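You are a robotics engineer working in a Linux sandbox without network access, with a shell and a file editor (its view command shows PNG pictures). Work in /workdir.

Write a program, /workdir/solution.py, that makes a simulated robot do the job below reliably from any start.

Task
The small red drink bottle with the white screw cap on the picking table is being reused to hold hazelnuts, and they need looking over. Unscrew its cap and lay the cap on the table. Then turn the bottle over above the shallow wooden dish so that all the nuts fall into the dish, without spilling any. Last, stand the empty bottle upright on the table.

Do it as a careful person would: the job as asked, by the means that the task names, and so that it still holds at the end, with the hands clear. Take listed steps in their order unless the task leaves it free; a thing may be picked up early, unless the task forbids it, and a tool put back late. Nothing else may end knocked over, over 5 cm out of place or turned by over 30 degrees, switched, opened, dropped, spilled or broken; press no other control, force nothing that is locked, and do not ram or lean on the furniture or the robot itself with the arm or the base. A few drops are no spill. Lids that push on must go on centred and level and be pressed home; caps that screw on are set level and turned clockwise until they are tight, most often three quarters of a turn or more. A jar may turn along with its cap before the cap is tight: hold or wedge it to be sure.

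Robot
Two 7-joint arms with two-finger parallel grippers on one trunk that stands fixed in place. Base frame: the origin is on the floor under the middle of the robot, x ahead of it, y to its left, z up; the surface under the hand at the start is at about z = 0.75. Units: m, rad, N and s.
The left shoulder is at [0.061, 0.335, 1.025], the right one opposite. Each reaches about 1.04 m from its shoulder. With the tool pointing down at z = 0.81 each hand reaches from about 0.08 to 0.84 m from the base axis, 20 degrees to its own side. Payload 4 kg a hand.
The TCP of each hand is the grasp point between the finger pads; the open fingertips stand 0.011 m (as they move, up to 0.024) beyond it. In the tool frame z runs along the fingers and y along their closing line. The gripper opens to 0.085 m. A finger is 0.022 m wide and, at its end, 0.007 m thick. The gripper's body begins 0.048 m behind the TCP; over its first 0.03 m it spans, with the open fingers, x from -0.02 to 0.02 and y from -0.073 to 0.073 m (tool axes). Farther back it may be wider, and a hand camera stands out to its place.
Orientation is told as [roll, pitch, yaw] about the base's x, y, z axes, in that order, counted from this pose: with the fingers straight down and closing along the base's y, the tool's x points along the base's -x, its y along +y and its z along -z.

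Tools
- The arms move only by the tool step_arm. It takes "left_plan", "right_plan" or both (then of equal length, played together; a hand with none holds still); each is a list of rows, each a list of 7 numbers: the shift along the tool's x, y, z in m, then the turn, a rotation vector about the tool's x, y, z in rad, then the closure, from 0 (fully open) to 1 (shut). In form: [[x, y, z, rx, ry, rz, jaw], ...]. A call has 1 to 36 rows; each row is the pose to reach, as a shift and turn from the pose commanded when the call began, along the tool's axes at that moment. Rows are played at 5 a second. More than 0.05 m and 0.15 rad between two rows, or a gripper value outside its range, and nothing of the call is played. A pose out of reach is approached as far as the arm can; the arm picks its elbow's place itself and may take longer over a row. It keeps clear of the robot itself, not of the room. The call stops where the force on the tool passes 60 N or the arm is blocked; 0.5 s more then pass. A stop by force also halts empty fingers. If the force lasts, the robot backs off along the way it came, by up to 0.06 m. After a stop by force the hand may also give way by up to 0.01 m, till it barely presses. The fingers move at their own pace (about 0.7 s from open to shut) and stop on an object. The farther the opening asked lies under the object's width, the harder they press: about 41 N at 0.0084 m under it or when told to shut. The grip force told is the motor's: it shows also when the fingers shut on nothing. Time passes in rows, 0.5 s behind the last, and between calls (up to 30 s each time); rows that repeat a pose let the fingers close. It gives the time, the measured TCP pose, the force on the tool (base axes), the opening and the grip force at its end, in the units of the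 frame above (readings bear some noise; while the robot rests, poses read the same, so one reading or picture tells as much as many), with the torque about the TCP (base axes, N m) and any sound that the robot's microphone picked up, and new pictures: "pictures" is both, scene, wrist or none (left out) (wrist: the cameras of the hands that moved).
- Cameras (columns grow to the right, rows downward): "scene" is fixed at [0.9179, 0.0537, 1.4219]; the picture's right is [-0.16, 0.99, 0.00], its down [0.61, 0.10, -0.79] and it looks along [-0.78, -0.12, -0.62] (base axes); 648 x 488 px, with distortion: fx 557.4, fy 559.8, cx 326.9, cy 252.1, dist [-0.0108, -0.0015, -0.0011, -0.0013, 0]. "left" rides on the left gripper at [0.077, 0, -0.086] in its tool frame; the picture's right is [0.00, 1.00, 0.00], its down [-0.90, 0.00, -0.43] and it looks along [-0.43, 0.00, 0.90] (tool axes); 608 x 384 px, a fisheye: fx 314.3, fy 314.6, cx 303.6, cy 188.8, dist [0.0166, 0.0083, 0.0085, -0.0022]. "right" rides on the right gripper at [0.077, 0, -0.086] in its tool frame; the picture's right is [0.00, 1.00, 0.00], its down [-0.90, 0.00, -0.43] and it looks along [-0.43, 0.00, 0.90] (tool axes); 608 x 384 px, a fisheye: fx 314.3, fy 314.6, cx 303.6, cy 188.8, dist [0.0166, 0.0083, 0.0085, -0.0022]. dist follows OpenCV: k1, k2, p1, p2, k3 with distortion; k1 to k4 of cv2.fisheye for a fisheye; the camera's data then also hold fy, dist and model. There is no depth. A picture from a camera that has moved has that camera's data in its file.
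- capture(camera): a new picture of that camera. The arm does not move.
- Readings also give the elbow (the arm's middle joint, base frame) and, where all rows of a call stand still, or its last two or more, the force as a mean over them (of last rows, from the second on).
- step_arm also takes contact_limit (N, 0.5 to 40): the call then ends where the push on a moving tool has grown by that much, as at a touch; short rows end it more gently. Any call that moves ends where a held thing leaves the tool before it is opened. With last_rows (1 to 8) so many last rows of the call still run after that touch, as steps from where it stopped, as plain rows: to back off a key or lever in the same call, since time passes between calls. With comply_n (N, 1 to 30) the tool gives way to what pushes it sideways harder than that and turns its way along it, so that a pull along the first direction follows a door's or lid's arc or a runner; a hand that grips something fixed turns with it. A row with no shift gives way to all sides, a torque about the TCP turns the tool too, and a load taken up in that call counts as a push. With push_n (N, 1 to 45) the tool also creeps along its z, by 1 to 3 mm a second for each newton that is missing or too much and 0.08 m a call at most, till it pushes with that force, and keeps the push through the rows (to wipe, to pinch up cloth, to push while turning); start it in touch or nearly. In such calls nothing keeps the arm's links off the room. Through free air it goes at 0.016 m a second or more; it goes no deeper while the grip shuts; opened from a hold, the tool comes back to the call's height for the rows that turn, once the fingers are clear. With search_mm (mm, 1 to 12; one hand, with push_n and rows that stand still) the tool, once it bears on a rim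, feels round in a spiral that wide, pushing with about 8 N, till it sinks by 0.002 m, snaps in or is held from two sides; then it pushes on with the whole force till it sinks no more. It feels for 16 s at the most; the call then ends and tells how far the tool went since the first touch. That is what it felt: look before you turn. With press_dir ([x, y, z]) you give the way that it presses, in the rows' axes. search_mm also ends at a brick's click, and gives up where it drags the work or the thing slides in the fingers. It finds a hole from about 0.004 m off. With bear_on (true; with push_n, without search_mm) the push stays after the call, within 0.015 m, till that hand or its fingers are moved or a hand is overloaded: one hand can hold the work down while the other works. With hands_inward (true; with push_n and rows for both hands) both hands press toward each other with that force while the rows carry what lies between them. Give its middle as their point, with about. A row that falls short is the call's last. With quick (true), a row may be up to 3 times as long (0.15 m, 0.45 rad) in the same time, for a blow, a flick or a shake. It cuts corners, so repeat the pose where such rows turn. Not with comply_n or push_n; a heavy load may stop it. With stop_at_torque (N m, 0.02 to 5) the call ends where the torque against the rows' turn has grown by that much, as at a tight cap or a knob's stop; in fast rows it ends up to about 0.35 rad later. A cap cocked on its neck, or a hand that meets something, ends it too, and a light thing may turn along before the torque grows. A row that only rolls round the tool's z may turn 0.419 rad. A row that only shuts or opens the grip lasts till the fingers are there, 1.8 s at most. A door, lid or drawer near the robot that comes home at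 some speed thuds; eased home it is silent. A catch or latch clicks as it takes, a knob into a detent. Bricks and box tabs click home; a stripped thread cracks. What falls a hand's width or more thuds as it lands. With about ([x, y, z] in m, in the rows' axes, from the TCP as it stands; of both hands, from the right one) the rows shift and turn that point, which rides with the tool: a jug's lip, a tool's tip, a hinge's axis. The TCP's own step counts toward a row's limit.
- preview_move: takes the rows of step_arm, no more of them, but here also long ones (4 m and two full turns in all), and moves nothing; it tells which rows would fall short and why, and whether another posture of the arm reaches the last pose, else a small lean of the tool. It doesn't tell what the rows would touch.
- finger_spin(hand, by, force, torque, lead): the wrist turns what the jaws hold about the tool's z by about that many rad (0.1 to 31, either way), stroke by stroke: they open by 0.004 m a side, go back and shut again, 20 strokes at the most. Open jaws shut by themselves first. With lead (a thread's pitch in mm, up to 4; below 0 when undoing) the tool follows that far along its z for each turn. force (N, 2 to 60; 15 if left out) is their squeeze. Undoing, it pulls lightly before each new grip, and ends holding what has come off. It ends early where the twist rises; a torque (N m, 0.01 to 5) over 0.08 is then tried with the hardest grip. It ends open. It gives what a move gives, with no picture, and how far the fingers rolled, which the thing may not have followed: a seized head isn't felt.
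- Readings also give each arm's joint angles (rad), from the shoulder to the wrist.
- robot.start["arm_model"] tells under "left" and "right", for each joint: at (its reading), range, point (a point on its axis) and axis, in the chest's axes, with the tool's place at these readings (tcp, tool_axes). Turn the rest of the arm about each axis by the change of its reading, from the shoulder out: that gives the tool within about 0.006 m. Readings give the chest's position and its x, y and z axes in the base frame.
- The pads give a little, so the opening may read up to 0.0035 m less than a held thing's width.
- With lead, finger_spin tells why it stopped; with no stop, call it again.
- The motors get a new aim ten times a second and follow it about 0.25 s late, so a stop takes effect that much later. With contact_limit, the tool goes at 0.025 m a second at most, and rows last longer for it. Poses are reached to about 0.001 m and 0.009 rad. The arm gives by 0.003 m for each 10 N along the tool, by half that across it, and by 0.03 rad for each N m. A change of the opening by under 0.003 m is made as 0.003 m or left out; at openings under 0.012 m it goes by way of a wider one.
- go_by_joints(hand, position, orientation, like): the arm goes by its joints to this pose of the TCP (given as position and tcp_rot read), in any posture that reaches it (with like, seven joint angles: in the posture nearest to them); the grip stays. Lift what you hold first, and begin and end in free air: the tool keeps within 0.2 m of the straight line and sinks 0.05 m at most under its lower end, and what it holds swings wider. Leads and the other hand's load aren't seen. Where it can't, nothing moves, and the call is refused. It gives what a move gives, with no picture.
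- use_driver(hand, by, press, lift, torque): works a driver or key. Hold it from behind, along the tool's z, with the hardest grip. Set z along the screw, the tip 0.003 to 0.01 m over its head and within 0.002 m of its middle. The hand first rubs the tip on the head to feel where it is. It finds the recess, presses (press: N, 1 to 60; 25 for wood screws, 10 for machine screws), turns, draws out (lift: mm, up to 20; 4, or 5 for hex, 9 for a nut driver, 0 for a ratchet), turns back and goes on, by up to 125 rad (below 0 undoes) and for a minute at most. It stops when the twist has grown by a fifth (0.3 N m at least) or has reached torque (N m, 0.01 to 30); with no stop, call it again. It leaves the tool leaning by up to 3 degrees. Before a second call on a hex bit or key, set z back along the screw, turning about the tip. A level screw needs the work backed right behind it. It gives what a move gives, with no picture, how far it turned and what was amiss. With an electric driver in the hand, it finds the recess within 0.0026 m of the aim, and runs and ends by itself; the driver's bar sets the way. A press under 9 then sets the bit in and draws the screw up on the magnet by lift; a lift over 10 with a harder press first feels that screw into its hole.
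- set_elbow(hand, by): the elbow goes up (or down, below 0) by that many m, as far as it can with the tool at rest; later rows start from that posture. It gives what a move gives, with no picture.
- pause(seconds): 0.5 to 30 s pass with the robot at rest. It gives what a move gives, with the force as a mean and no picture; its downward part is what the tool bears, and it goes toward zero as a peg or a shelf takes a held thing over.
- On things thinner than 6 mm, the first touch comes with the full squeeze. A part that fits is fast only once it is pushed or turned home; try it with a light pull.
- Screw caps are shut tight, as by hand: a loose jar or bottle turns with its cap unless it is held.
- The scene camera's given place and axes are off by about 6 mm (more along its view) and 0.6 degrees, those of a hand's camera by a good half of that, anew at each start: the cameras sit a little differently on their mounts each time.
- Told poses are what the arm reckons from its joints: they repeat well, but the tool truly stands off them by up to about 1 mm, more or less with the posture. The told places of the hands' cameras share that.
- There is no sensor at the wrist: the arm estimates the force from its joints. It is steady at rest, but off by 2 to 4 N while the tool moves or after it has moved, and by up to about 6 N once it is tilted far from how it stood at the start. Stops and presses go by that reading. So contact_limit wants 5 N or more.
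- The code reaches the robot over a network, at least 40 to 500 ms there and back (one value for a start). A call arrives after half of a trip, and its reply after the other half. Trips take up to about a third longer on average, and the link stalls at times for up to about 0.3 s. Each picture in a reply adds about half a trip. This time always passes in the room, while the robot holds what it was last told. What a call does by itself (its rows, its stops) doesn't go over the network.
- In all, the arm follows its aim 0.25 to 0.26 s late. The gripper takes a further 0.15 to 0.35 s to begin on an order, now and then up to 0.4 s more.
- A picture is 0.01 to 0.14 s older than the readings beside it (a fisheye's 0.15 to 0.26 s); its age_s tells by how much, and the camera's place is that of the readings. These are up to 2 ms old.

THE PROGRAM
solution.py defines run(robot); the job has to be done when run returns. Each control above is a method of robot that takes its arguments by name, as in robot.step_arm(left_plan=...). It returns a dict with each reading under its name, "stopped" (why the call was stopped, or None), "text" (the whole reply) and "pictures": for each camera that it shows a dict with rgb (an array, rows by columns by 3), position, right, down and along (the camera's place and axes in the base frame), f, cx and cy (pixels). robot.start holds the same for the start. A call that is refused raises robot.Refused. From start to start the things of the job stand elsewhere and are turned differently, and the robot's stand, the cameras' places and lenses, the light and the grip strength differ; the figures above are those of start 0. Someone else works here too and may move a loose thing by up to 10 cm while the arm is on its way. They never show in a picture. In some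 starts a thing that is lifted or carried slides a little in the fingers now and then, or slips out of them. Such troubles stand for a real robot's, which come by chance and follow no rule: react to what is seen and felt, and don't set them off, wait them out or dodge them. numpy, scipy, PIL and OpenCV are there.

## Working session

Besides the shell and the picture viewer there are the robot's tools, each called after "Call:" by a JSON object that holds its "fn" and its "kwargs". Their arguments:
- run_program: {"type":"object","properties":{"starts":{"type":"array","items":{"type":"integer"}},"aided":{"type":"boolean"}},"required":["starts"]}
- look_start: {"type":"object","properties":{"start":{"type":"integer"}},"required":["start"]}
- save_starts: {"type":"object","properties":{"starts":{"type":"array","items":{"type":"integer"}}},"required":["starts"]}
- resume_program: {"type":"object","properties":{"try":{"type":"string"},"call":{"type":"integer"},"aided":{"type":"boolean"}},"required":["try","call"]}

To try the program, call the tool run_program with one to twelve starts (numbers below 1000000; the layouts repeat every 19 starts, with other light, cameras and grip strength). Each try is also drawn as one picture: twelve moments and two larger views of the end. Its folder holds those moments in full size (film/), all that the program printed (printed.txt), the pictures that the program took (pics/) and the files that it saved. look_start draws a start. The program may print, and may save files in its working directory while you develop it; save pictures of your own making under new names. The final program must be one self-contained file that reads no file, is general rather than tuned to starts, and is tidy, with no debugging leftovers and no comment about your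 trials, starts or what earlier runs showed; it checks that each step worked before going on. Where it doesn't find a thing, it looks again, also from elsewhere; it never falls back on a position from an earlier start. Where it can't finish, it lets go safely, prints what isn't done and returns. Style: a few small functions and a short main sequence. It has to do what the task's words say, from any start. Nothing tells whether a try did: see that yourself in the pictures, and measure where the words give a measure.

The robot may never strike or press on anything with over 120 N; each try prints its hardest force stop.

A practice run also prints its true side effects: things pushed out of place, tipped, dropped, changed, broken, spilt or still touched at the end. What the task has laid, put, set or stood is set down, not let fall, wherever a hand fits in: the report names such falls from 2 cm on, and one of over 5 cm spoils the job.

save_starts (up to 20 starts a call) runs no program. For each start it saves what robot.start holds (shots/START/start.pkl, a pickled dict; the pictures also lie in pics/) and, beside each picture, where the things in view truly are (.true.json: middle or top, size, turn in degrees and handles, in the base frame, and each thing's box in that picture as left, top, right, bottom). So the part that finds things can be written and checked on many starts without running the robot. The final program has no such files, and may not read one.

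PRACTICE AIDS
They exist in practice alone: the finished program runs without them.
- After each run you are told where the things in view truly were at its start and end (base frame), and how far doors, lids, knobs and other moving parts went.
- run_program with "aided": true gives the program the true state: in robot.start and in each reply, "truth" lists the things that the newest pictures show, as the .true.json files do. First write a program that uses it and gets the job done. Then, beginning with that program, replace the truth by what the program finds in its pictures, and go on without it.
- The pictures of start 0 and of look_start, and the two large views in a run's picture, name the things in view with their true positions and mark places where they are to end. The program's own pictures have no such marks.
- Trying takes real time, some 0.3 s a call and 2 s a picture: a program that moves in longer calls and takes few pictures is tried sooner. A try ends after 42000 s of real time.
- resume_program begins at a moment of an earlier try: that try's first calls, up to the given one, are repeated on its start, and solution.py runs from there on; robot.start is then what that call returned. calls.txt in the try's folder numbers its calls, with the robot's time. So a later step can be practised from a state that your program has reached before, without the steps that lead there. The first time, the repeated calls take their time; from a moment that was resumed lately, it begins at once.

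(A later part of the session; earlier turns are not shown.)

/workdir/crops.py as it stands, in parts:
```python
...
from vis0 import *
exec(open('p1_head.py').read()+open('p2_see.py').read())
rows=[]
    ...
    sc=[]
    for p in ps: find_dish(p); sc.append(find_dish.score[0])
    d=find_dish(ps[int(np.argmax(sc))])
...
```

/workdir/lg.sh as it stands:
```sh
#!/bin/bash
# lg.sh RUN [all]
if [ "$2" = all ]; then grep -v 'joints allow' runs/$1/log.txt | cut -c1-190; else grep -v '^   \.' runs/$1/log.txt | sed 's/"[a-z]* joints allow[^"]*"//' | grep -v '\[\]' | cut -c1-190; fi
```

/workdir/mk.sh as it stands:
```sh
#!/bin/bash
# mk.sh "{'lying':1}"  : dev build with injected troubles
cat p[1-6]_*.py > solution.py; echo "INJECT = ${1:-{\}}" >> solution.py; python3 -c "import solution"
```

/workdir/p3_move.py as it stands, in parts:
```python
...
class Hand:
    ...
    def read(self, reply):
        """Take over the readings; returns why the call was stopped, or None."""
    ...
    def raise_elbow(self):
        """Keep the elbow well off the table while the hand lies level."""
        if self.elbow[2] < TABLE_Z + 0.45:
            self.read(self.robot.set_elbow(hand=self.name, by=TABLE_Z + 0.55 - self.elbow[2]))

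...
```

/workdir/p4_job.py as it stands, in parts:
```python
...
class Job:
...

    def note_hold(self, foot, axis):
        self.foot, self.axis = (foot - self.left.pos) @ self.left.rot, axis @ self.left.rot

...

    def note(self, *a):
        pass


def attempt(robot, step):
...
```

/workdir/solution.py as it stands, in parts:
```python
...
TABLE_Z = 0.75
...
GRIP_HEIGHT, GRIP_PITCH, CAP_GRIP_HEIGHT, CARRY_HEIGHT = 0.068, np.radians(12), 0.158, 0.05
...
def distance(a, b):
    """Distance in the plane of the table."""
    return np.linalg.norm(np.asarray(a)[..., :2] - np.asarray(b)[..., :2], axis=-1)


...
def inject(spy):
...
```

Call:
{"fn": "run_program", "kwargs": {"starts": [105,107,108,90], "aided": true}}

```text
start 105: the program ran to its end; ended at 407 s after 135 calls; force stops 0; side effects: smoothie bottle tipped; smoothie bottle was dropped, not set down; picture: runs/020_start105/film.png
truly, at the start (base frame, m): smoothie bottle middle [0.315, 0.071, 0.824], turned 109.0 degrees; picking table top [0.4, -0.19, 0.75], turned 90.0 degrees; walnut dish middle [0.472, -0.298, 0.765], turned -143.0 degrees; lid middle [0.315, 0.071, 0.894], turned 109.0 degrees; cafe order carton right flap middle [0.4, -0.488, 0.862], turned to 250.1 degrees (shut 0.0, open 190.0)
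truly, at the end (base frame, m): smoothie bottle middle [0.446, -0.197, 0.778], turned 104.0 degrees; picking table top [0.4, -0.19, 0.75], turned 90.0 degrees; walnut dish middle [0.473, -0.304, 0.765], turned -143.0 degrees; cafe order carton right flap middle [0.4, -0.488, 0.862], turned to 250.1 degrees (shut 0.0, open 190.0); cafe order carton rear flap middle [0.249, -0.68, 0.867], turned to 250.1 degrees (shut 0.0, open 190.0); cafe order carton middle [0.4, -0.68, 0.835], turned 90.0 degrees; cafe order carton front flap middle [0.552, -0.68, 0.867], turned to 250.1 degrees (shut 0.0, open 190.0)
truly, parts that move: cafe order carton right flap turns from 0 (shut) to 190 (open) degrees: 250.1 at the start, 250.1 to 250.1 on the way, 250.1 at the end; cafe order carton rear flap turns from 0 (shut) to 190 (open) degrees: 250.1 at the start, 250.1 to 250.1 on the way, 250.1 at the end; cafe order carton front flap turns from 0 (shut) to 190 (open) degrees: 250.1 at the start, 250.1 to 250.1 on the way, 250.1 at the end
Trouble: 0.40690000000000004 is not a number from -0.4 to 0.4
Trouble: injected drop
Trouble: the fallen bottle lies too near the dish
Trouble: the fallen bottle lies too near the dish
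Trouble: the fallen bottle lies too near the dish
Trouble: the fallen bottle lies too near the dish
Trouble: the fallen bottle lies too near the dish
Not done: stand the bottle on the table
elbow 0.8929 changed [0.55, 0.05] ## dish moved [0.472, -0.298, 0.765] [0.473, -0.304, 0.765] call 77 ## injected drop ## call 94 step_arm ["left hand out of reach, approached as far as the arm can: row 24 (row 24: the arm would meet the robot's body; short by 0.006 m

start 107: the program ran to its end; ended at 427 s after 150 calls; force stops 0; side effects: none; picture: runs/020_start107/film.png
truly, at the start (base frame, m): smoothie bottle middle [0.297, 0.194, 0.824], turned -52.0 degrees; picking table top [0.45, -0.19, 0.75], turned 90.0 degrees; walnut dish middle [0.58, 0.042, 0.765], turned -34.0 degrees; lid middle [0.297, 0.194, 0.894], turned -52.0 degrees; cafe order carton right flap middle [0.45, -0.488, 0.862], turned to 250.1 degrees (shut 0.0, open 190.0)
truly, at the end (base frame, m): smoothie bottle middle [0.497, 0.208, 0.824], turned 114.0 degrees; picking table top [0.45, -0.19, 0.75], turned 90.0 degrees; walnut dish middle [0.58, 0.042, 0.765], turned -34.0 degrees; cafe order carton right flap middle [0.45, -0.488, 0.862], turned to 250.1 degrees (shut 0.0, open 190.0); cafe order carton rear flap middle [0.299, -0.68, 0.867], turned to 250.1 degrees (shut 0.0, open 190.0); cafe order carton middle [0.45, -0.68, 0.835], turned 90.0 degrees
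truly, parts that move: cafe order carton right flap turns from 0 (shut) to 190 (open) degrees: 250.1 at the start, 250.1 to 250.1 on the way, 250.1 at the end; cafe order carton rear flap turns from 0 (shut) to 190 (open) degrees: 250.1 at the start, 250.1 to 250.1 on the way, 250.1 at the end; roller conveyor thirteenth roller turns from 0 (shut) to 360 (open) degrees: 0 at the start, 0 to 0 on the way, 0 at the end; roller conveyor twelfth roller turns from 0 (shut) to 360 (open) degrees: 0 at the start, 0 to 0 on the way, 0 at the end; roller conveyor fourteenth roller turns from 0 (shut) to 360 (open) degrees: 0 at the start, 0 to 0 on the way, 0 at the end
Trouble: injected drop
Trouble: the fallen bottle cannot be reached
Trouble: the fallen bottle cannot be reached
Trouble: the fallen bottle cannot be reached
Trouble: the fallen bottle cannot be reached
Done.
elbow 1.1479 changed [0.32, 0.05] ## injected drop ## call 76 step_arm ["left hand out of reach, approached as far as the arm can: row 35 (row 35: the arm would meet the robot's body; short by 0.004 m

start 108: the program ran to its end; ended at 384 s after 135 calls; force stops 0; side effects: none; picture: runs/020_start108/film.png
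truly, at the start (base frame, m): smoothie bottle middle [0.581, 0.215, 0.824], turned 18.0 degrees; picking table top [0.45, -0.19, 0.75], turned 90.0 degrees; walnut dish middle [0.585, -0.053, 0.765], turned 14.0 degrees; lid middle [0.581, 0.215, 0.894], turned 18.0 degrees; platform lift release valve middle [0.746, 0.38, 0.89], turned to 0.0 degrees (shut 0.0, open 90.0); cafe order carton right flap middle [0.45, -0.488, 0.862], turned to 250.1 degrees (shut 0.0, open 190.0)
truly, at the end (base frame, m): smoothie bottle middle [0.501, 0.118, 0.824], turned 106.0 degrees; picking table top [0.45, -0.19, 0.75], turned 90.0 degrees; walnut dish middle [0.585, -0.053, 0.765], turned 14.0 degrees; cafe order carton right flap middle [0.45, -0.488, 0.862], turned to 250.1 degrees (shut 0.0, open 190.0); cafe order carton rear flap middle [0.299, -0.68, 0.867], turned to 250.1 degrees (shut 0.0, open 190.0); cafe order carton middle [0.45, -0.68, 0.835], turned 90.0 degrees
truly, parts that move: platform lift release valve turns from 0 (shut) to 90 (open) degrees: 0 at the start, 0 to 0 on the way, 0 at the end; cafe order carton right flap turns from 0 (shut) to 190 (open) degrees: 250.1 at the start, 250.1 to 250.1 on the way, 250.1 at the end; cafe order carton rear flap turns from 0 (shut) to 190 (open) degrees: 250.1 at the start, 250.1 to 250.1 on the way, 250.1 at the end; roller conveyor fourteenth roller turns from 0 (shut) to 360 (open) degrees: 0 at the start, 0 to 0 on the way, 0 at the end; roller conveyor twelfth roller turns from 0 (shut) to 360 (open) degrees: 0 at the start, 0 to 0 on the way, 0 at the end; roller conveyor eleventh roller turns from 0 (shut) to 360 (open) degrees: 0 at the start, 0 to 0 on the way, 0 at the end; roller conveyor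 thirteenth roller turns from 0 (shut) to 360 (open) degrees: 0 at the start, 0 to 0 on the way, 0 at the end
Trouble: injected drop
Done.
elbow 1.1598 changed [0.29, 0.05] ## injected drop ## call 91 step_arm ['left hand out of reach, approached as far as the arm can: row 3 (row 3: joint 6, 7 at its end (1 is at the shoulder); short by 0

start 90: the program ran to its end; ended at 235 s after 117 calls; force stops 0; side effects: smoothie bottle tipped; picture: runs/020_start90/film.png
truly, at the start (base frame, m): smoothie bottle middle [0.645, 0.096, 0.824], turned 0.0 degrees; picking table top [0.7, -0.14, 0.75], turned 90.0 degrees; walnut dish middle [0.742, -0.065, 0.765], turned 21.0 degrees; lid middle [0.645, 0.096, 0.894], turned 0.0 degrees
truly, at the end (base frame, m): smoothie bottle middle [0.751, 0.089, 0.778], turned 110.0 degrees; picking table top [0.7, -0.14, 0.75], turned 90.0 degrees; walnut dish middle [0.742, -0.065, 0.765], turned 21.0 degrees; cafe order carton rear flap middle [0.549, -0.63, 0.867], turned to 250.1 degrees (shut 0.0, open 190.0); cafe order carton right flap middle [0.7, -0.439, 0.862], turned to 250.1 degrees (shut 0.0, open 190.0)
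truly, parts that move: cafe order carton right flap turns from 0 (shut) to 190 (open) degrees: 250.1 at the start, 250.1 to 250.1 on the way, 250.1 at the end; cafe order carton rear flap turns from 0 (shut) to 190 (open) degrees: 250.1 at the start, 250.1 to 250.1 on the way, 250.1 at the end
Trouble: injected drop
Trouble: it found no way there; nothing moved
Trouble: it found no way there; nothing moved
Trouble: it found no way there; nothing moved
Trouble: it found no way there; nothing moved
Trouble: it found no way there; nothing moved
Not done: stand the bottle on the table
elbow 1.136 changed [0.35, 0.1] ## injected drop
```

```bash
cd /workdir; ./lg.sh 020_start105 all | sed -n '/ \. 5[5-9] /,/ \. 90 /p' | cut -c1-175
```

```text
   . 55 set_elbow 125.0 L [ 40.6  -19.83  86.9 ] 0.0517 [-0.3, -0.9, -3.1] R [ 41.12 -43.17 105.01] 0.0853 [-0.1, 0.5, 1.9] e 1.1259
   . 56 step_arm 127.7 L [ 40.47 -18.77  86.81] 0.0517 [1.9, -2.2, -1.5] R [ 41.15 -43.14 105.  ] 0.0853 [0.7, 0.0, 1.5] e 1.0439
   . 57 step_arm 130.2 L [ 40.55 -19.61  84.2 ] 0.0517 [1.2, -0.5, -2.2] R [ 41.14 -43.16 105.  ] 0.0853 [0.5, -0.4, 1.7] e 1.0989
   . 58 set_elbow 134.7 L [ 40.46 -19.53  84.19] 0.0517 [0.4, 0.6, -2.6] R [ 41.14 -43.16 105.01] 0.0853 [0.1, -0.6, 1.8] e 1.2641
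  hold 59 est [-2. -1.  7.] 17 err mm [1. 1. 1.] tilt 52 52 q [ 0.6  1.  -0.   1.9  1.2 -1.  -1.2] 0.98
  dish 59 [ 0. -2.] [0.91 0.36] 
   . 60 step_arm 138.3 L [ 39.02 -31.75  84.2 ] 0.0517 [0.4, -0.9, -2.9] R [ 41.14 -43.16 105.  ] 0.0853 [0.0, -0.7, 1.8] e 1.241
  dish 61 [ 0. -2.] [0.66 0.37] 
   . 62 step_arm 146.8 L [ 47.21 -32.28  91.05] 0.0517 [0.6, -0.1, -1.6] R [ 41.14 -43.16 105.  ] 0.0853 [0.0, -0.7, 1.8] e 0.937
  over 62 est [-2. -1.  7.] 17 err mm [1. 1. 0.] tilt 162 160 q [ 0.1  1.8 -1.6  1.4  0.3  0.1 -1.6]
   . 63 step_arm 152.6 L [ 40.41 -29.45  86.86] 0.0517 [-0.5, -1.3, -3.9] R [ 41.14 -43.15 105.  ] 0.0853 [0.1, -0.8, 1.8] e 1.1789
   . 64 step_arm 154.2 L [ 40.91 -20.4   84.92] 0.0517 [-0.6, -1.5, -2.9] R [ 41.14 -43.15 105.  ] 0.0853 [-0.1, -0.7, 1.9] e 1.178
   . 65 set_elbow 156.5 L [ 40.88 -20.44  84.93] 0.0517 [0.7, -0.7, -2.5] R [ 41.14 -43.15 105.01] 0.0853 [-0.6, -0.3, 1.6] e 1.268
  hold 66 est [-2. -1.  7.] 17 err mm [1. 0. 0.] tilt 52 52 q [ 0.5  1.  -0.2  1.9  1.2 -0.9 -1.2] 0.98
  dish 66 [ 0. -2.] [0.91 0.36] 
   . 67 step_arm 160.1 L [ 39.05 -31.7   85.43] 0.0517 [0.2, -0.7, -1.7] R [ 41.14 -43.16 105.  ] 0.0853 [-0.6, -0.3, 1.4] e 1.241
  dish 68 [ 0. -2.] [0.65 0.36] 
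   . 69 step_arm 168.4 L [ 47.16 -32.52  91.13] 0.0517 [0.2, 0.2, -2.1] R [ 41.14 -43.16 105.  ] 0.0853 [-0.3, -0.6, 1.1] e 0.9429
  over 69 est [-2. -1.  7.] 17 err mm [1. 0. 1.] tilt 162 159 q [ 0.1  1.8 -1.5  1.4  0.1  0.1 -1.5]
   . 70 step_arm 174.1 L [ 40.47 -29.66  86.84] 0.0517 [0.1, -0.6, -2.7] R [ 41.14 -43.16 105.  ] 0.0853 [-0.2, -0.6, 1.2] e 1.1611
   . 71 step_arm 175.8 L [ 40.9  -20.4   84.96] 0.0517 [0.5, -1.3, -3.5] R [ 41.15 -43.14 105.  ] 0.0853 [-0.3, -0.6, 1.3] e 1.1571
   . 72 set_elbow 178.4 L [ 40.9  -20.44  84.98] 0.0517 [-1.0, 0.3, -2.9] R [ 41.14 -43.16 105.01] 0.0853 [-0.3, -0.6, 1.3] e 1.2662
  hold 73 est [ 0. -1.  7.] 16 err mm [ 0.  1. -0.] tilt 53 52 q [ 0.5  1.  -0.1  1.9  1.2 -0.9 -1.2] 0.97
  dish 73 [ 0. -2.] [0.91 0.36] 
   . 74 step_arm 180.0 L [ 40.88 -20.43  86.82] 0.0517 [0.2, -1.6, -4.0] R [ 41.14 -43.16 105.  ] 0.0853 [-0.4, -0.6, 1.3] e 1.2811
   . 75 step_arm 183.7 L [45.84 -7.67 87.01] 0.0517 [1.0, 0.5, -1.7] R [ 41.14 -43.15 105.  ] 0.0853 [-0.4, -0.6, 1.3] e 1.256
   . 76 step_arm 187.0 L [45.83 -8.44 83.52] 0.0517 [0.2, -0.5, -2.0] R [ 41.14 -43.15 105.  ] 0.0853 [-0.4, -0.5, 1.4] e 1.2679
## dish moved [0.472, -0.298, 0.765] [0.473, -0.304, 0.765] call 77
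   . 77 step_arm 188.8 L [45.8  -8.43 83.55] 0.0853 [0.2, -0.6, -0.3] R [ 41.14 -43.15 105.01] 0.0853 [-0.4, -0.6, 1.3] e 1.2679
   . 78 step_arm 191.1 L [45.8  -8.43 83.54] 0.0853 [0.1, -0.7, -0.4] R [ 41.14 -43.15 105.01] 0.0853 [-0.3, -0.6, 1.3] e 1.2679
   . 79 step_arm 193.2 L [45.8  -8.42 83.54] 0.0 [0.1, -0.7, -0.3] R [ 41.14 -43.15 105.01] 0.0853 [-0.4, -0.6, 1.3] e 1.2679
## injected drop
   . 80 step_arm 195.1 L [45.8  -8.42 83.54] 0.0853 [0.2, -0.7, -0.4] R [ 41.14 -43.15 105.01] 0.0853 [-0.4, -0.6, 1.3] e 1.2679
   . 81 step_arm 196.8 L [44.7  -2.07 86.34] 0.0853 [-0.3, -1.1, -0.4] R [ 41.14 -43.15 105.  ] 0.0853 [-0.8, 0.0, 1.3] e 1.2969
   . 82 step_arm 198.7 L [44.78 -2.07 99.96] 0.0853 [0.4, -1.4, -1.1] R [ 41.14 -43.15 105.01] 0.0853 [-1.1, 0.1, 1.2] e 1.397
   . 83 step_arm 200.3 L [44.76 -2.1  99.91] 0.0853 [0.2, -0.1, -0.8] R [ 35.97 -37.97 113.  ] 0.0853 [1.3, -0.6, -1.5] e 1.396
   . 84 step_arm 208.3 L [ 26.54  -1.25 112.52] 0.0853 [0.1, -0.7, 0.0] R [ 36.   -37.98 112.97] 0.0853 [1.4, 0.6, -0.8] e 1.416
   . 85 step_arm 209.2 L [ 25.84  -1.11 113.  ] 0.0853 [0.1, 0.1, -0.6] R [ 36.   -37.98 112.97] 0.0853 [1.5, 0.3, -0.9] e 1.4177
   . 87 step_arm 212.6 L [ 27.43  15.32 113.1 ] 0.0853 [-0.7, -0.2, 0.5] R [ 36.02 -37.97 112.96] 0.0853 [1.9, 0.1, -0.2] e 1.43
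  found 88 [ 1.6 -8. ] [0.11 0.91 0.  ] [0.446, -0.197, 0.778] [0.97 0.25 0.  ]
   . 89 go_by_joints 227.9 L [ 44.77 -20.44  93.01] 0.0853 [-0.7, -0.2, 1.2] R [ 36.01 -37.96 112.97] 0.0853 [0.7, 0.6, 0.3] e 1.2229
   . 90 step_arm 228.9 L [ 44.81 -20.54  92.94] 0.0853 [-1.2, -0.5, 0.9] R [ 36.01 -37.96 112.97] 0.0853 [0.7, 0.6, 0.4] e 1.2211
```

```bash
cd /workdir && ./lg.sh 020_start107 all | sed -n '/injected drop/,$p' | grep -v 'R \[.*XX' | sed 's/ R \[.*e / e /' | cut -c1-150 | sed -n 5,34p; echo; ./lg.sh 020_start108 | sed -n '/injected drop/,$p'| cut -c1-150; ./lg.sh 020_start90 | sed -n '/injected drop/,$p' | head -3| cut -c1-150; ./lg.sh 020_start105 | sed -n '/injected drop/,$p' | head -5| cut -c1-150
```

```text
   . 75 step_arm 205.4 L [52.07 29.33 99.9 ] 0.085 [1.0, -1.0, 3.0] e 1.3939
## call 76 step_arm ["left hand out of reach, approached as far as the arm can: row 35 (row 35: the arm would meet the robot's body; short by 0.004 m 
   . 76 step_arm 215.3 L [ 25.09  12.69 112.41] 0.085 [1.7, 0.6, 0.1] e 1.3551
   . 77 go_by_joints 230.9 L [ 23.62  11.68 113.01] 0.085 [0.6, 0.9, -1.4] e 1.445
   . 79 step_arm 233.9 L [ 33.38  27.47 112.98] 0.085 [0.3, -0.8, 1.1] e 1.4411
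  found 80 [ 2.3 -7.5] [0.06 0.98 0.  ] [0.616, 0.215, 0.778] [0.09 1.   0.  ]
   . 81 go_by_joints 249.1 L [49.62 20.76 93.02] 0.085 [-1.1, -1.0, -0.2] e 1.3961
   . 82 step_arm 256.1 L [60.89 20.75 92.91] 0.085 [0.7, -1.0, -1.4] e 1.3391
   . 83 step_arm 257.6 L [ 60.87  20.88 100.1 ] 0.085 [0.2, -1.4, -0.1] e 1.3542
   . 84 step_arm 258.5 L [ 60.88  20.84 100.06] 0.085 [0.7, -1.2, -0.6] e 1.3538
   . 85 step_arm 262.4 L [ 49.47  15.27 113.07] 0.085 [0.6, -0.7, -0.7] e 1.3691
   . 87 step_arm 264.8 L [ 52.97  31.11 112.91] 0.085 [0.0, -0.8, -0.6] e 1.3859
  found 88 [-2.3 -9.3] [0.16 0.98 0.  ] [0.616, 0.215, 0.778] [0.11 0.99 0.  ]
   . 89 go_by_joints 271.6 L [49.57 20.55 92.98] 0.085 [1.2, 0.2, 0.4] e 1.395
   . 90 step_arm 278.3 L [61.39 20.53 92.98] 0.085 [1.6, -0.9, 0.6] e 1.3342
  lying 91 [-0.7 -0.5] [0.93 1.  ] [0.616, 0.215, 0.778] 0.9802771855010661
   . 92 step_arm 280.4 L [61.37 20.53 92.99] 0.0725 [1.6, -1.1, 0.7] e 1.3342
   . 93 step_arm 281.3 L [61.47 20.67 92.98] 0.0725 [-1.0, -3.6, 1.0] e 1.3342
   . 94 step_arm 283.4 L [61.47 20.75 91.09] 0.0725 [1.2, -2.4, -0.2] e 1.3291
   . 95 step_arm 284.9 L [61.43 20.68 90.96] 0.085 [1.3, -5.2, -1.3] e 1.327
   . 96 step_arm 286.4 L [61.33 20.72 99.98] 0.0846 [-1.5, -4.6, -4.3] e 1.3479
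   . 97 step_arm 287.4 L [ 61.33  20.72 100.  ] 0.0846 [-1.8, -5.5, -3.7] e 1.3479
   . 98 step_arm 291.3 L [ 49.47  15.33 113.3 ] 0.085 [1.5, -1.3, -0.3] e 1.368
   . 100 step_arm 293.7 L [ 52.92  30.85 113.02] 0.085 [3.0, -1.0, -0.5] e 1.384
  found 101 [-2.  -9.9] [0.16 0.99 0.  ] [0.616, 0.215, 0.778] [0.12 0.99 0.  ]
   . 102 go_by_joints 300.6 L [49.62 20.48 93.05] 0.085 [1.0, 0.5, 1.1] e 1.394
   . 103 step_arm 307.4 L [61.36 20.57 92.97] 0.085 [0.7, -1.2, 0.6] e 1.333
  lying 104 [-0.5 -0.3] [0.93 1.  ] [0.616, 0.215, 0.778] 0.9822328294881995
   . 105 step_arm 309.4 L [61.34 20.56 92.99] 0.0725 [0.8, -1.4, 0.6] e 1.333
   . 106 step_arm 310.3 L [61.5  20.68 93.  ] 0.0725 [0.4, -2.1, 0.6] e 1.3322

## injected drop
## call 91 step_arm ['left hand out of reach, approached as far as the arm can: row 3 (row 3: joint 6, 7 at its end (1 is at the shoulder); short by 0
  found 95 [-7.8  0.7] [0.02 0.94 0.  ] [0.568, 0.085, 0.778] [ 1.   -0.01  0.  ]
  lying 98 [0.5 0.9] [0.92 1.  ] [0.568, 0.085, 0.778] 0.8913738019169329
  found 112 [-7.5 -0.1] [0.23 0.92 0.  ] [0.558, 0.117, 0.778] [1. 0. 0.]
  lying 115 [0.2 0.1] [0.92 1.  ] [0.558, 0.117, 0.778] 0.8919281308661839
  dish 125 [3. 1.] [0.76 0.19] 
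  dish 127 [3. 1.] [0.75 0.18] 
  hold 128 est [0. 1. 2.] 12 err mm [ 0. -1.  1.] tilt 0 0 q [-0.5  1.2 -0.5  1.8 -1.1  1.   2.8]
 down 129 foot mm 1
  final 133 [-1.3 -1.9] [0.9 0. ] 
## injected drop
  found 90 [-2.3 -0.1] [0.31 0.92 0.  ] [0.751, 0.089, 0.778] [0.94 0.34 0.  ]
  found 95 [-3.6 -0.1] [0.16 0.93 0.  ] [0.751, 0.089, 0.778] [0.93 0.36 0.  ]
## injected drop
  found 88 [ 1.6 -8. ] [0.11 0.91 0.  ] [0.446, -0.197, 0.778] [0.97 0.25 0.  ]
  lying 91 [-5.2  3. ] [0.83 1.  ] [0.446, -0.197, 0.778] 0.9806776813217587
## call 94 step_arm ["left hand out of reach, approached as far as the arm can: row 24 (row 24: the arm would meet the robot's body; short by 0.006 m 
  found 98 [ 1.5 -6.6] [0.19 0.93 0.  ] [0.446, -0.197, 0.778] [0.97 0.24 0.  ]
```

```bash
cd /workdir && mkdir -p old/dev020 && cp p[1-6]_*.py old/dev020/ && python3 - <<'E'
import re
s=open('p2_see.py').read()
s=re.sub(r'^ *\w+\.score = .*\n','',s,flags=re.M)
open('p2_see.py','w').write(s)
s=open('p3_move.py').read()
s=s.replace("by=TABLE_Z + 0.55 - self.elbow[2]","by=min(TABLE_Z + 0.55 - self.elbow[2], 0.4)")
open('p3_move.py','w').write(s)
s=open('p4_job.py').read()
s=re.sub(r'^ *self\.note\(.*\n','',s,flags=re.M)
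s=s.replace('''    def note(self, *a):
        pass

''','')
s=s.replace("note_hold","keep_hold")
open('p4_job.py','w').write(s)
E
cat > p5_dev.py <<'E'


# ---- development wrapper
np.set_printoptions(precision=2, suppress=True, linewidth=170)
_run = run
LOG = []
def log(*a):
    LOG.append(' '.join(map(str, a))); open('log.txt', 'w').write('\n'.join(LOG) + '\n')
class Spy:
    def __init__(s, r):
        s.r = r; s.start = r.start; s.Refused = r.Refused; s.T = {}; s.n = 0; s.low = 9; s.see(r.start)
    def see(s, rep):
        for t in rep.get('truth', []):
            o = s.T.get(t['name'])
            if o and t['name'] == 'walnut dish' and distance(o['centre'], t['centre']) > 0.003: log('## dish moved', o['centre'], t['centre'], 'call', s.n)
            s.T[t['name']] = t
        if 'left_position' in rep:
            s.last = rep; s.low = min(s.low, rep['left_elbow'][2])
    def __getattr__(s, k):
        def f(**kw):
            rep = getattr(s.r, k)(**kw); s.n += 1; s.see(rep)
            ex = [l for l in rep['text'].split('\n') if not l.startswith(('left_', 'right_', 'chest', 'time', 'taken', 'stops so', 'hardest', 'fingers rolled', 'strokes', 'stopped: it has come off')) and 'as much as was asked' not in l and 'joints allow' not in l]
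            if ex and k not in ('capture', 'set_elbow'): log('## call', s.n, k, ex, rep.get('left_width'), rep.get('right_width'))
            if k != 'capture': log('   .', s.n, k, rep['time'], 'L', np.array(rep['left_position']) * 100, rep['left_width'], rep['left_ft_force'], 'R', np.array(rep['right_position']) * 100, rep['right_width'], rep['right_ft_force'], 'e', rep['left_elbow'][2])
            return rep
        return f
def run(robot):
    spy = Spy(robot); pats = []
    def wrap(name, show):
        orig = getattr(Job, name)
        def w(self, *a, **k):
            r = orig(self, *a, **k); show(self, r); return r
        setattr(Job, name, w)
    def hold(self, r):
        h = self.left; b = spy.T.get('smoothie bottle'); e = None
        if b: e = np.round(1000 * ((np.array(b['centre']) - h.pos) @ h.rot - self.foot - 0.074 * self.axis))
        log('  hold', spy.n, np.round(1000 * (self.foot + GRIP_HEIGHT * self.axis)), round(np.degrees(np.arctan2(-self.axis[2], self.axis[0]))), 'err', e)
    wrap('keep_hold', hold); wrap('inspect', lambda s, r: pats.append(r))
    inject(spy)
    _run(spy)
    print('elbow', spy.low, 'changed', [round(float(abs(a - b).max()), 2) for a, b in zip(pats, pats[1:])], *[l[:150] for l in LOG if l.startswith('##')][:3])
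E
cat > fin.sh <<'E'
#!/bin/bash
cat p[1-4]_*.py > solution.py; python3 -c "import solution"; wc -l solution.py
E
chmod +x fin.sh; ./fin.sh; grep -n "note\|\.score =" solution.py; tail -45 solution.py; awk 'length>120' solution.py
sed -i 's/for p in ps: find_dish(p); sc.append(find_dish.score\[0\])/for p in ps: find_dish(p); sc.append(find_dish.score[0])/; s#open(.p2_see.py.).read()#open("old/dev020/p2_see.py").read()#' crops.py; head -4 crops.py
```

```text
784 solution.py
        raise Failed("the bottle was not seen to be empty")

    # -- the end

    def stand_empty_bottle(self):
        self.take_bottle()
        self.stand_bottle()
        self.left.withdraw()
        seen = check_bottle(self.left.look(), self.bottle, False)
        if seen is None:
            raise Failed("the bottle was not seen standing")

    def clear_hands(self):
        """Set down whatever is still held and take both hands away."""
        if self.cap is not None and self.right.holds(CAP_WIDTH):
            self.lay_cap()
        self.right.park()
        if self.left.holds(BODY_WIDTH) and self.left.height > GRIP_HEIGHT + 0.01:
            self.carry(self.bottle)
            self.set_bottle_down(self.bottle)
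        self.left.park()


def attempt(robot, step):
    """Try a step several times; returns whether it worked."""
    for _ in range(6):
        try:
            step()
            return True
        except (Failed, robot.Refused) as why:
            print("Trouble:", why)
    return False


def run(robot):
    job = Job(robot)
    steps = [("find the bottle and the dish", job.survey),
             ("unscrew the cap and lay it on the table", job.remove_cap),
             ("pour the nuts into the dish", job.pour),
             ("stand the bottle on the table", job.stand_empty_bottle)]
    while steps and attempt(robot, steps[0][1]):
        steps.pop(0)
    if not attempt(robot, job.clear_hands):
        steps.append(("take the hands clear", None))
    print("Not done: " + "; ".join(what for what, _ in steps) if steps else "Done.")
                                borderType=cv2.BORDER_CONSTANT) for mask, shape in ((white_mask, disc), (wood_mask, ring)))
        cost = np.where(allowed & (self.room > 0.045), distance(MAP, wish) + 3 * np.maximum(0.09 - self.room, 0), np.inf)
        fit = fit_bottle([left.look()], lying, [*self.bottle, GRIP_HEIGHT * np.arctan2(*fit.axis[1::-1])], self.cap is None)
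        return self.heading(self.dish - [0.06, 0], np.clip(wish, heading_to(self.dish, 0.58), heading_to(self.dish, 0.40)))
        floor = np.interp(distance(points, self.dish), [0.04, 0.075, 0.095, 0.11], [0.02, DISH_HEIGHT, DISH_HEIGHT, 0.012])
# crops.py RUN... : dish crops of the right camera's pictures from the watching pose (show poses only unless ALL=1)
import sys,glob,os
from vis0 import *
exec(open('p1_head.py').read()+open("old/dev020/p2_see.py").read())
```

Call:
{"fn": "run_program", "kwargs": {"starts": [114,115,116,117,118,119,120,121,122,123]}}

```text
start 114: the program ran to its end; ended at 182 s after 78 calls; force stops 0; side effects: none; picture: runs/021_start114/film.png
truly, at the start (base frame, m): smoothie bottle middle [0.554, 0.02, 0.824], turned 69.0 degrees; picking table top [0.4, -0.09, 0.75], turned 90.0 degrees; walnut dish middle [0.301, -0.015, 0.765], turned -36.0 degrees; lid middle [0.554, 0.02, 0.894], turned 69.0 degrees; cafe order carton right flap middle [0.4, -0.388, 0.862], turned to 250.1 degrees (shut 0.0, open 190.0)
truly, at the end (base frame, m): smoothie bottle middle [0.301, 0.147, 0.824], turned 31.0 degrees; picking table top [0.4, -0.09, 0.75], turned 90.0 degrees; walnut dish middle [0.301, -0.015, 0.765], turned -36.0 degrees; cafe order carton right flap middle [0.4, -0.388, 0.862], turned to 250.1 degrees (shut 0.0, open 190.0); cafe order carton rear flap middle [0.249, -0.58, 0.867], turned to 250.1 degrees (shut 0.0, open 190.0); cafe order carton middle [0.4, -0.58, 0.835], turned 90.0 degrees; cafe order carton front flap middle [0.552, -0.58, 0.867], turned to 250.1 degrees (shut 0.0, open 190.0); biscuit sleeve middle [0.35, -0.645, 0.78], turned 92.0 degrees; biscuit sleeve middle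 [0.414, -0.645, 0.78], turned 91.0 degrees
truly, parts that move: cafe order carton right flap turns from 0 (shut) to 190 (open) degrees: 250.1 at the start, 250.1 to 250.1 on the way, 250.1 at the end; cafe order carton rear flap turns from 0 (shut) to 190 (open) degrees: 250.1 at the start, 250.1 to 250.1 on the way, 250.1 at the end; cafe order carton front flap turns from 0 (shut) to 190 (open) degrees: 250.1 at the start, 250.1 to 250.1 on the way, 250.1 at the end; roller conveyor thirteenth roller turns from 0 (shut) to 360 (open) degrees: 0 at the start, 0 to 0 on the way, 0 at the end; roller conveyor fourteenth roller turns from 0 (shut) to 360 (open) degrees: 0 at the start, 0 to 0 on the way, 0 at the end; roller conveyor twelfth roller turns from 0 (shut) to 360 (open) degrees: 0 at the start, 0 to 0 on the way, 0 at the end; roller conveyor eleventh roller turns from 0 (shut) to 360 (open) degrees: 0 at the start, 0 to 0 on the way, 0 at the end; roller conveyor tenth roller turns from 0 (shut) to 360 (open) degrees: 0 at the start, 0 to 0 on the way, 0 at the end
Done.

start 115: the program ran to its end; ended at 189 s after 88 calls; force stops 0; side effects: none; picture: runs/021_start115/film.png
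truly, at the start (base frame, m): smoothie bottle middle [0.558, 0.138, 0.824], turned -166.0 degrees; picking table top [0.4, -0.09, 0.75], turned 90.0 degrees; walnut dish middle [0.453, -0.055, 0.765], turned 52.0 degrees; lid middle [0.558, 0.138, 0.894], turned -166.0 degrees; cafe order carton right flap middle [0.4, -0.389, 0.862], turned to 250.1 degrees (shut 0.0, open 190.0)
truly, at the end (base frame, m): smoothie bottle middle [0.395, 0.099, 0.824], turned 177.0 degrees; picking table top [0.4, -0.09, 0.75], turned 90.0 degrees; walnut dish middle [0.453, -0.055, 0.765], turned 51.0 degrees; cafe order carton right flap middle [0.4, -0.389, 0.862], turned to 250.1 degrees (shut 0.0, open 190.0); cafe order carton rear flap middle [0.249, -0.58, 0.867], turned to 250.1 degrees (shut 0.0, open 190.0); cafe order carton middle [0.4, -0.58, 0.835], turned 90.0 degrees; cafe order carton front flap middle [0.551, -0.58, 0.867], turned to 250.1 degrees (shut 0.0, open 190.0); platform lift release valve middle [0.697, 0.48, 0.89], turned to 0.0 degrees (shut 0.0, open 90.0); biscuit sleeve middle [0.35, -0.645, 0.78], turned 92.0 degrees; biscuit sleeve middle [0.414, -0.645, 0.78], turned 91.0 degrees
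truly, parts that move: cafe order carton right flap turns from 0 (shut) to 190 (open) degrees: 250.1 at the start, 250.1 to 250.1 on the way, 250.1 at the end; platform lift release valve turns from 0 (shut) to 90 (open) degrees: 0 at the start, 0 to 0 on the way, 0 at the end; cafe order carton rear flap turns from 0 (shut) to 190 (open) degrees: 250.1 at the start, 250.1 to 250.1 on the way, 250.1 at the end; cafe order carton front flap turns from 0 (shut) to 190 (open) degrees: 250.1 at the start, 250.1 to 250.1 on the way, 250.1 at the end; roller conveyor fourteenth roller turns from 0 (shut) to 360 (open) degrees: 0 at the start, 0 to 0 on the way, 0 at the end; roller conveyor thirteenth roller turns from 0 (shut) to 360 (open) degrees: 0 at the start, 0 to 0 on the way, 0 at the end; roller conveyor twelfth roller turns from 0 (shut) to 360 (open) degrees: 0 at the start, 0 to 0 on the way, 0 at the end; roller conveyor eleventh roller turns from 0 (shut) to 360 (open) degrees: 0 at the start, 0 to 0 on the way, 0 at the end
Done.

start 116: the program ran to its end; ended at 205 s after 78 calls; force stops 0; side effects: none; picture: runs/021_start116/film.png
truly, at the start (base frame, m): smoothie bottle middle [0.399, -0.067, 0.824], turned -102.0 degrees; picking table top [0.4, -0.14, 0.75], turned 90.0 degrees; walnut dish middle [0.315, -0.249, 0.765], turned 23.0 degrees; lid middle [0.399, -0.067, 0.894], turned -102.0 degrees; cafe order carton right flap middle [0.4, -0.438, 0.862], turned to 250.1 degrees (shut 0.0, open 190.0); cafe order carton front flap middle [0.552, -0.63, 0.867], turned to 250.1 degrees (shut 0.0, open 190.0); cafe order carton middle [0.4, -0.63, 0.835], turned 90.0 degrees; cafe order carton rear flap middle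 [0.249, -0.63, 0.867], turned to 250.1 degrees (shut 0.0, open 190.0); biscuit sleeve middle [0.478, -0.695, 0.78], turned 90.0 degrees; biscuit sleeve middle [0.414, -0.695, 0.78], turned 91.0 degrees; biscuit sleeve middle [0.35, -0.695, 0.78], turned 92.0 degrees
truly, at the end (base frame, m): smoothie bottle middle [0.309, -0.094, 0.824], turned -110.0 degrees; picking table top [0.4, -0.14, 0.75], turned 90.0 degrees; walnut dish middle [0.315, -0.249, 0.765], turned 23.0 degrees; cafe order carton right flap middle [0.4, -0.438, 0.862], turned to 250.1 degrees (shut 0.0, open 190.0); cafe order carton rear flap middle [0.249, -0.63, 0.867], turned to 250.1 degrees (shut 0.0, open 190.0); cafe order carton middle [0.4, -0.63, 0.835], turned 90.0 degrees; cafe order carton front flap middle [0.552, -0.63, 0.867], turned to 250.1 degrees (shut 0.0, open 190.0); lid middle [0.475, -0.216, 0.757], turned -100.0 degrees
truly, parts that move: cafe order carton right flap turns from 0 (shut) to 190 (open) degrees: 250.1 at the start, 250.1 to 250.1 on the way, 250.1 at the end; cafe order carton front flap turns from 0 (shut) to 190 (open) degrees: 250.1 at the start, 250.1 to 250.1 on the way, 250.1 at the end; cafe order carton rear flap turns from 0 (shut) to 190 (open) degrees: 250.1 at the start, 250.1 to 250.1 on the way, 250.1 at the end
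Done.

start 117: the program ran to its end; ended at 205 s after 88 calls; force stops 0; side effects: none; picture: runs/021_start117/film.png
truly, at the start (base frame, m): smoothie bottle middle [0.553, 0.103, 0.824], turned -84.0 degrees; picking table top [0.4, -0.09, 0.75], turned 90.0 degrees; walnut dish middle [0.364, -0.041, 0.765], turned -178.0 degrees; lid middle [0.553, 0.103, 0.894], turned -84.0 degrees; cafe order carton right flap middle [0.4, -0.388, 0.862], turned to 250.1 degrees (shut 0.0, open 190.0)
truly, at the end (base frame, m): smoothie bottle middle [0.31, 0.11, 0.824], turned -125.0 degrees; picking table top [0.4, -0.09, 0.75], turned 90.0 degrees; walnut dish middle [0.364, -0.041, 0.765], turned -178.0 degrees; cafe order carton right flap middle [0.4, -0.388, 0.862], turned to 250.1 degrees (shut 0.0, open 190.0); cafe order carton rear flap middle [0.249, -0.58, 0.867], turned to 250.1 degrees (shut 0.0, open 190.0); cafe order carton middle [0.4, -0.58, 0.835], turned 90.0 degrees; cafe order carton front flap middle [0.552, -0.58, 0.867], turned to 250.1 degrees (shut 0.0, open 190.0); biscuit sleeve middle [0.35, -0.645, 0.78], turned 92.0 degrees; biscuit sleeve middle [0.414, -0.645, 0.78], turned 91.0 degrees
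truly, parts that move: cafe order carton right flap turns from 0 (shut) to 190 (open) degrees: 250.1 at the start, 250.1 to 250.1 on the way, 250.1 at the end; cafe order carton rear flap turns from 0 (shut) to 190 (open) degrees: 250.1 at the start, 250.1 to 250.1 on the way, 250.1 at the end; cafe order carton front flap turns from 0 (shut) to 190 (open) degrees: 250.1 at the start, 250.1 to 250.1 on the way, 250.1 at the end; roller conveyor fourteenth roller turns from 0 (shut) to 360 (open) degrees: 0 at the start, 0 to 0 on the way, 0 at the end; roller conveyor thirteenth roller turns from 0 (shut) to 360 (open) degrees: 0 at the start, 0 to 0 on the way, 0 at the end; roller conveyor twelfth roller turns from 0 (shut) to 360 (open) degrees: 0 at the start, 0 to 0 on the way, 0 at the end; roller conveyor eleventh roller turns from 0 (shut) to 360 (open) degrees: 0 at the start, 0 to 0 on the way, 0 at the end; roller conveyor tenth roller turns from 0 (shut) to 360 (open) degrees: 0 at the start, 0 to 0 on the way, 0 at the end
Done.

start 118: the program ran to its end; ended at 213 s after 79 calls; force stops 0; side effects: none; picture: runs/021_start118/film.png
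truly, at the start (base frame, m): smoothie bottle middle [0.305, -0.061, 0.824], turned 164.0 degrees; picking table top [0.4, -0.19, 0.75], turned 90.0 degrees; walnut dish middle [0.437, -0.275, 0.765], turned 168.0 degrees; lid middle [0.305, -0.061, 0.894], turned 164.0 degrees; cafe order carton right flap middle [0.4, -0.489, 0.862], turned to 250.1 degrees (shut 0.0, open 190.0); cafe order carton front flap middle [0.551, -0.68, 0.867], turned to 250.1 degrees (shut 0.0, open 190.0); platform lift release valve middle [0.697, 0.38, 0.89], turned to 0.0 degrees (shut 0.0, open 90.0); cafe order carton rear flap middle [0.249, -0.68, 0.867], turned to 250.1 degrees (shut 0.0, open 190.0); cafe order carton middle [0.4, -0.68, 0.835], turned 90.0 degrees
truly, at the end (base frame, m): smoothie bottle middle [0.36, -0.137, 0.824], turned 176.0 degrees; picking table top [0.4, -0.19, 0.75], turned 90.0 degrees; walnut dish middle [0.437, -0.275, 0.765], turned 168.0 degrees; cafe order carton right flap middle [0.4, -0.489, 0.862], turned to 250.1 degrees (shut 0.0, open 190.0); platform lift release valve middle [0.697, 0.38, 0.89], turned to 0.0 degrees (shut 0.0, open 90.0); cafe order carton rear flap middle [0.249, -0.68, 0.867], turned to 250.1 degrees (shut 0.0, open 190.0); cafe order carton middle [0.4, -0.68, 0.835], turned 90.0 degrees; cafe order carton front flap middle [0.551, -0.68, 0.867], turned to 250.1 degrees (shut 0.0, open 190.0)
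truly, parts that move: cafe order carton right flap turns from 0 (shut) to 190 (open) degrees: 250.1 at the start, 250.1 to 250.1 on the way, 250.1 at the end; cafe order carton front flap turns from 0 (shut) to 190 (open) degrees: 250.1 at the start, 250.1 to 250.1 on the way, 250.1 at the end; platform lift release valve turns from 0 (shut) to 90 (open) degrees: 0 at the start, 0 to 0 on the way, 0 at the end; cafe order carton rear flap turns from 0 (shut) to 190 (open) degrees: 250.1 at the start, 250.1 to 250.1 on the way, 250.1 at the end
Done.

start 119: the program ran to its end; ended at 204 s after 89 calls; force stops 0; side effects: none; picture: runs/021_start119/film.png
truly, at the start (base frame, m): smoothie bottle middle [0.394, 0.248, 0.824], turned 45.0 degrees; picking table top [0.4, -0.19, 0.75], turned 90.0 degrees; walnut dish middle [0.338, -0.214, 0.765], turned -141.0 degrees; lid middle [0.394, 0.248, 0.894], turned 45.0 degrees; platform lift release valve middle [0.696, 0.38, 0.89], turned to 0.0 degrees (shut 0.0, open 90.0)
truly, at the end (base frame, m): smoothie bottle middle [0.428, -0.079, 0.824], turned 43.0 degrees; picking table top [0.4, -0.19, 0.75], turned 90.0 degrees; walnut dish middle [0.338, -0.214, 0.765], turned -141.0 degrees; cafe order carton right flap middle [0.4, -0.488, 0.862], turned to 250.1 degrees (shut 0.0, open 190.0); cafe order carton rear flap middle [0.249, -0.68, 0.867], turned to 250.1 degrees (shut 0.0, open 190.0); platform lift release valve middle [0.696, 0.38, 0.89], turned to 0.0 degrees (shut 0.0, open 90.0); cafe order carton middle [0.4, -0.68, 0.835], turned 90.0 degrees; cafe order carton front flap middle [0.552, -0.68, 0.867], turned to 250.1 degrees (shut 0.0, open 190.0)
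truly, parts that move: platform lift release valve turns from 0 (shut) to 90 (open) degrees: 0 at the start, 0 to 0 on the way, 0 at the end; cafe order carton right flap turns from 0 (shut) to 190 (open) degrees: 250.1 at the start, 250.1 to 250.1 on the way, 250.1 at the end; cafe order carton rear flap turns from 0 (shut) to 190 (open) degrees: 250.1 at the start, 250.1 to 250.1 on the way, 250.1 at the end; cafe order carton front flap turns from 0 (shut) to 190 (open) degrees: 250.1 at the start, 250.1 to 250.1 on the way, 250.1 at the end; beach order carton front flap turns from 0 (shut) to 140 (open) degrees: -0 at the start, -0 to -0 on the way, -0 at the end
Done.

start 120: the program ran to its end; ended at 206 s after 81 calls; force stops 0; side effects: none; picture: runs/021_start120/film.png
truly, at the start (base frame, m): smoothie bottle middle [0.348, 0.105, 0.824], turned -44.0 degrees; picking table top [0.4, -0.19, 0.75], turned 90.0 degrees; walnut dish middle [0.542, -0.326, 0.765], turned 70.0 degrees; lid middle [0.348, 0.105, 0.894], turned -44.0 degrees; cafe order carton right flap middle [0.4, -0.489, 0.862], turned to 250.1 degrees (shut 0.0, open 190.0)
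truly, at the end (base frame, m): smoothie bottle middle [0.437, -0.203, 0.824], turned -19.0 degrees; picking table top [0.4, -0.19, 0.75], turned 90.0 degrees; walnut dish middle [0.542, -0.326, 0.765], turned 70.0 degrees; cafe order carton right flap middle [0.4, -0.489, 0.862], turned to 250.1 degrees (shut 0.0, open 190.0); cafe order carton rear flap middle [0.249, -0.68, 0.867], turned to 250.1 degrees (shut 0.0, open 190.0); cafe order carton middle [0.4, -0.68, 0.835], turned 90.0 degrees; cafe order carton front flap middle [0.551, -0.68, 0.867], turned to 250.1 degrees (shut 0.0, open 190.0)
truly, parts that move: cafe order carton right flap turns from 0 (shut) to 190 (open) degrees: 250.1 at the start, 250.1 to 250.1 on the way, 250.1 at the end; cafe order carton rear flap turns from 0 (shut) to 190 (open) degrees: 250.1 at the start, 250.1 to 250.1 on the way, 250.1 at the end; cafe order carton front flap turns from 0 (shut) to 190 (open) degrees: 250.1 at the start, 250.1 to 250.1 on the way, 250.1 at the end; roller conveyor eighth roller turns from 0 (shut) to 360 (open) degrees: 0 at the start, 0 to 0 on the way, 0 at the end; roller conveyor ninth roller turns from 0 (shut) to 360 (open) degrees: 0 at the start, 0 to 0 on the way, 0 at the end; roller conveyor seventh roller turns from 0 (shut) to 360 (open) degrees: 0 at the start, 0 to 0 on the way, 0 at the end
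Done.

start 121: the program ran to its end; ended at 198 s after 78 calls; force stops 0; side effects: none; picture: runs/021_start121/film.png
truly, at the start (base frame, m): smoothie bottle middle [0.496, 0.095, 0.824], turned 86.0 degrees; picking table top [0.4, -0.14, 0.75], turned 90.0 degrees; walnut dish middle [0.528, -0.31, 0.765], turned 36.0 degrees; lid middle [0.496, 0.095, 0.894], turned 86.0 degrees; cafe order carton right flap middle [0.4, -0.438, 0.862], turned to 250.1 degrees (shut 0.0, open 190.0); cafe order carton front flap middle [0.552, -0.63, 0.867], turned to 250.1 degrees (shut 0.0, open 190.0); cafe order carton middle [0.4, -0.63, 0.835], turned 90.0 degrees; platform lift release valve middle [0.696, 0.43, 0.89], turned to 0.0 degrees (shut 0.0, open 90.0)
truly, at the end (base frame, m): smoothie bottle middle [0.477, -0.159, 0.824], turned 79.0 degrees; picking table top [0.4, -0.14, 0.75], turned 90.0 degrees; walnut dish middle [0.528, -0.31, 0.765], turned 36.0 degrees; cafe order carton right flap middle [0.4, -0.438, 0.862], turned to 250.1 degrees (shut 0.0, open 190.0); cafe order carton rear flap middle [0.249, -0.63, 0.867], turned to 250.1 degrees (shut 0.0, open 190.0); cafe order carton middle [0.4, -0.63, 0.835], turned 90.0 degrees; cafe order carton front flap middle [0.552, -0.63, 0.867], turned to 250.1 degrees (shut 0.0, open 190.0); platform lift release valve middle [0.696, 0.43, 0.89], turned to 0.0 degrees (shut 0.0, open 90.0)
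truly, parts that move: cafe order carton right flap turns from 0 (shut) to 190 (open) degrees: 250.1 at the start, 250.1 to 250.1 on the way, 250.1 at the end; cafe order carton front flap turns from 0 (shut) to 190 (open) degrees: 250.1 at the start, 250.1 to 250.1 on the way, 250.1 at the end; platform lift release valve turns from 0 (shut) to 90 (open) degrees: 0 at the start, 0 to 0 on the way, 0 at the end; cafe order carton rear flap turns from 0 (shut) to 190 (open) degrees: 250.1 at the start, 250.1 to 250.1 on the way, 250.1 at the end; roller conveyor fourteenth roller turns from 0 (shut) to 360 (open) degrees: 0 at the start, 0 to 0 on the way, 0 at the end; roller conveyor thirteenth roller turns from 0 (shut) to 360 (open) degrees: 0 at the start, 0 to 0 on the way, 0 at the end; station order carton front flap turns from 0 (shut) to 140 (open) degrees: -0 at the start, -0 to -0 on the way, -0 at the end; roller conveyor eighth roller turns from 0 (shut) to 360 (open) degrees: 0 at the start, 0 to 0 on the way, 0 at the end
Done.

start 122: the program ran to its end; ended at 224 s after 94 calls; force stops 0; side effects: none; picture: runs/021_start122/film.png
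truly, at the start (base frame, m): smoothie bottle middle [0.499, 0.209, 0.824], turned 172.0 degrees; picking table top [0.45, -0.09, 0.75], turned 90.0 degrees; walnut dish middle [0.467, -0.159, 0.765], turned -150.0 degrees; lid middle [0.499, 0.209, 0.894], turned 172.0 degrees; cafe order carton right flap middle [0.45, -0.389, 0.862], turned to 250.1 degrees (shut 0.0, open 190.0)
truly, at the end (base frame, m): smoothie bottle middle [0.433, -0.001, 0.824], turned 153.0 degrees; picking table top [0.45, -0.09, 0.75], turned 90.0 degrees; walnut dish middle [0.467, -0.159, 0.765], turned -150.0 degrees; cafe order carton right flap middle [0.45, -0.389, 0.862], turned to 250.1 degrees (shut 0.0, open 190.0); cafe order carton rear flap middle [0.299, -0.58, 0.867], turned to 250.1 degrees (shut 0.0, open 190.0); cafe order carton middle [0.45, -0.58, 0.835], turned 90.0 degrees; cafe order carton front flap middle [0.601, -0.58, 0.867], turned to 250.1 degrees (shut 0.0, open 190.0); biscuit sleeve middle [0.4, -0.645, 0.78], turned 92.0 degrees
truly, parts that move: cafe order carton right flap turns from 0 (shut) to 190 (open) degrees: 250.1 at the start, 250.1 to 250.1 on the way, 250.1 at the end; cafe order carton rear flap turns from 0 (shut) to 190 (open) degrees: 250.1 at the start, 250.1 to 250.1 on the way, 250.1 at the end; cafe order carton front flap turns from 0 (shut) to 190 (open) degrees: 250.1 at the start, 250.1 to 250.1 on the way, 250.1 at the end; platform lift release valve turns from 0 (shut) to 90 (open) degrees: 0 at the start, 0 to 0 on the way, 0 at the end
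Done.

start 123: the program ran to its end; ended at 241 s after 81 calls; force stops 0; side effects: none; picture: runs/021_start123/film.png
truly, at the start (base frame, m): smoothie bottle middle [0.249, 0.074, 0.824], turned 167.0 degrees; picking table top [0.4, -0.14, 0.75], turned 90.0 degrees; walnut dish middle [0.409, -0.272, 0.765], turned -112.0 degrees; cafe order carton right flap middle [0.4, -0.438, 0.862], turned to 250.1 degrees (shut 0.0, open 190.0); lid middle [0.249, 0.074, 0.894], turned 167.0 degrees; cafe order carton front flap middle [0.552, -0.63, 0.867], turned to 250.1 degrees (shut 0.0, open 190.0)
truly, at the end (base frame, m): smoothie bottle middle [0.412, -0.116, 0.824], turned -177.0 degrees; picking table top [0.4, -0.14, 0.75], turned 90.0 degrees; walnut dish middle [0.409, -0.272, 0.765], turned -112.0 degrees; cafe order carton right flap middle [0.4, -0.438, 0.862], turned to 250.1 degrees (shut 0.0, open 190.0); cafe order carton rear flap middle [0.249, -0.63, 0.867], turned to 250.1 degrees (shut 0.0, open 190.0); cafe order carton middle [0.4, -0.63, 0.835], turned 90.0 degrees; cafe order carton front flap middle [0.552, -0.63, 0.867], turned to 250.1 degrees (shut 0.0, open 190.0)
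truly, parts that move: cafe order carton right flap turns from 0 (shut) to 190 (open) degrees: 250.1 at the start, 250.1 to 250.1 on the way, 250.1 at the end; cafe order carton front flap turns from 0 (shut) to 190 (open) degrees: 250.1 at the start, 250.1 to 250.1 on the way, 250.1 at the end; cafe order carton rear flap turns from 0 (shut) to 190 (open) degrees: 250.1 at the start, 250.1 to 250.1 on the way, 250.1 at the end; station order carton front flap turns from 0 (shut) to 140 (open) degrees: -0 at the start, -0 to -0 on the way, -0 at the end
Done.
```

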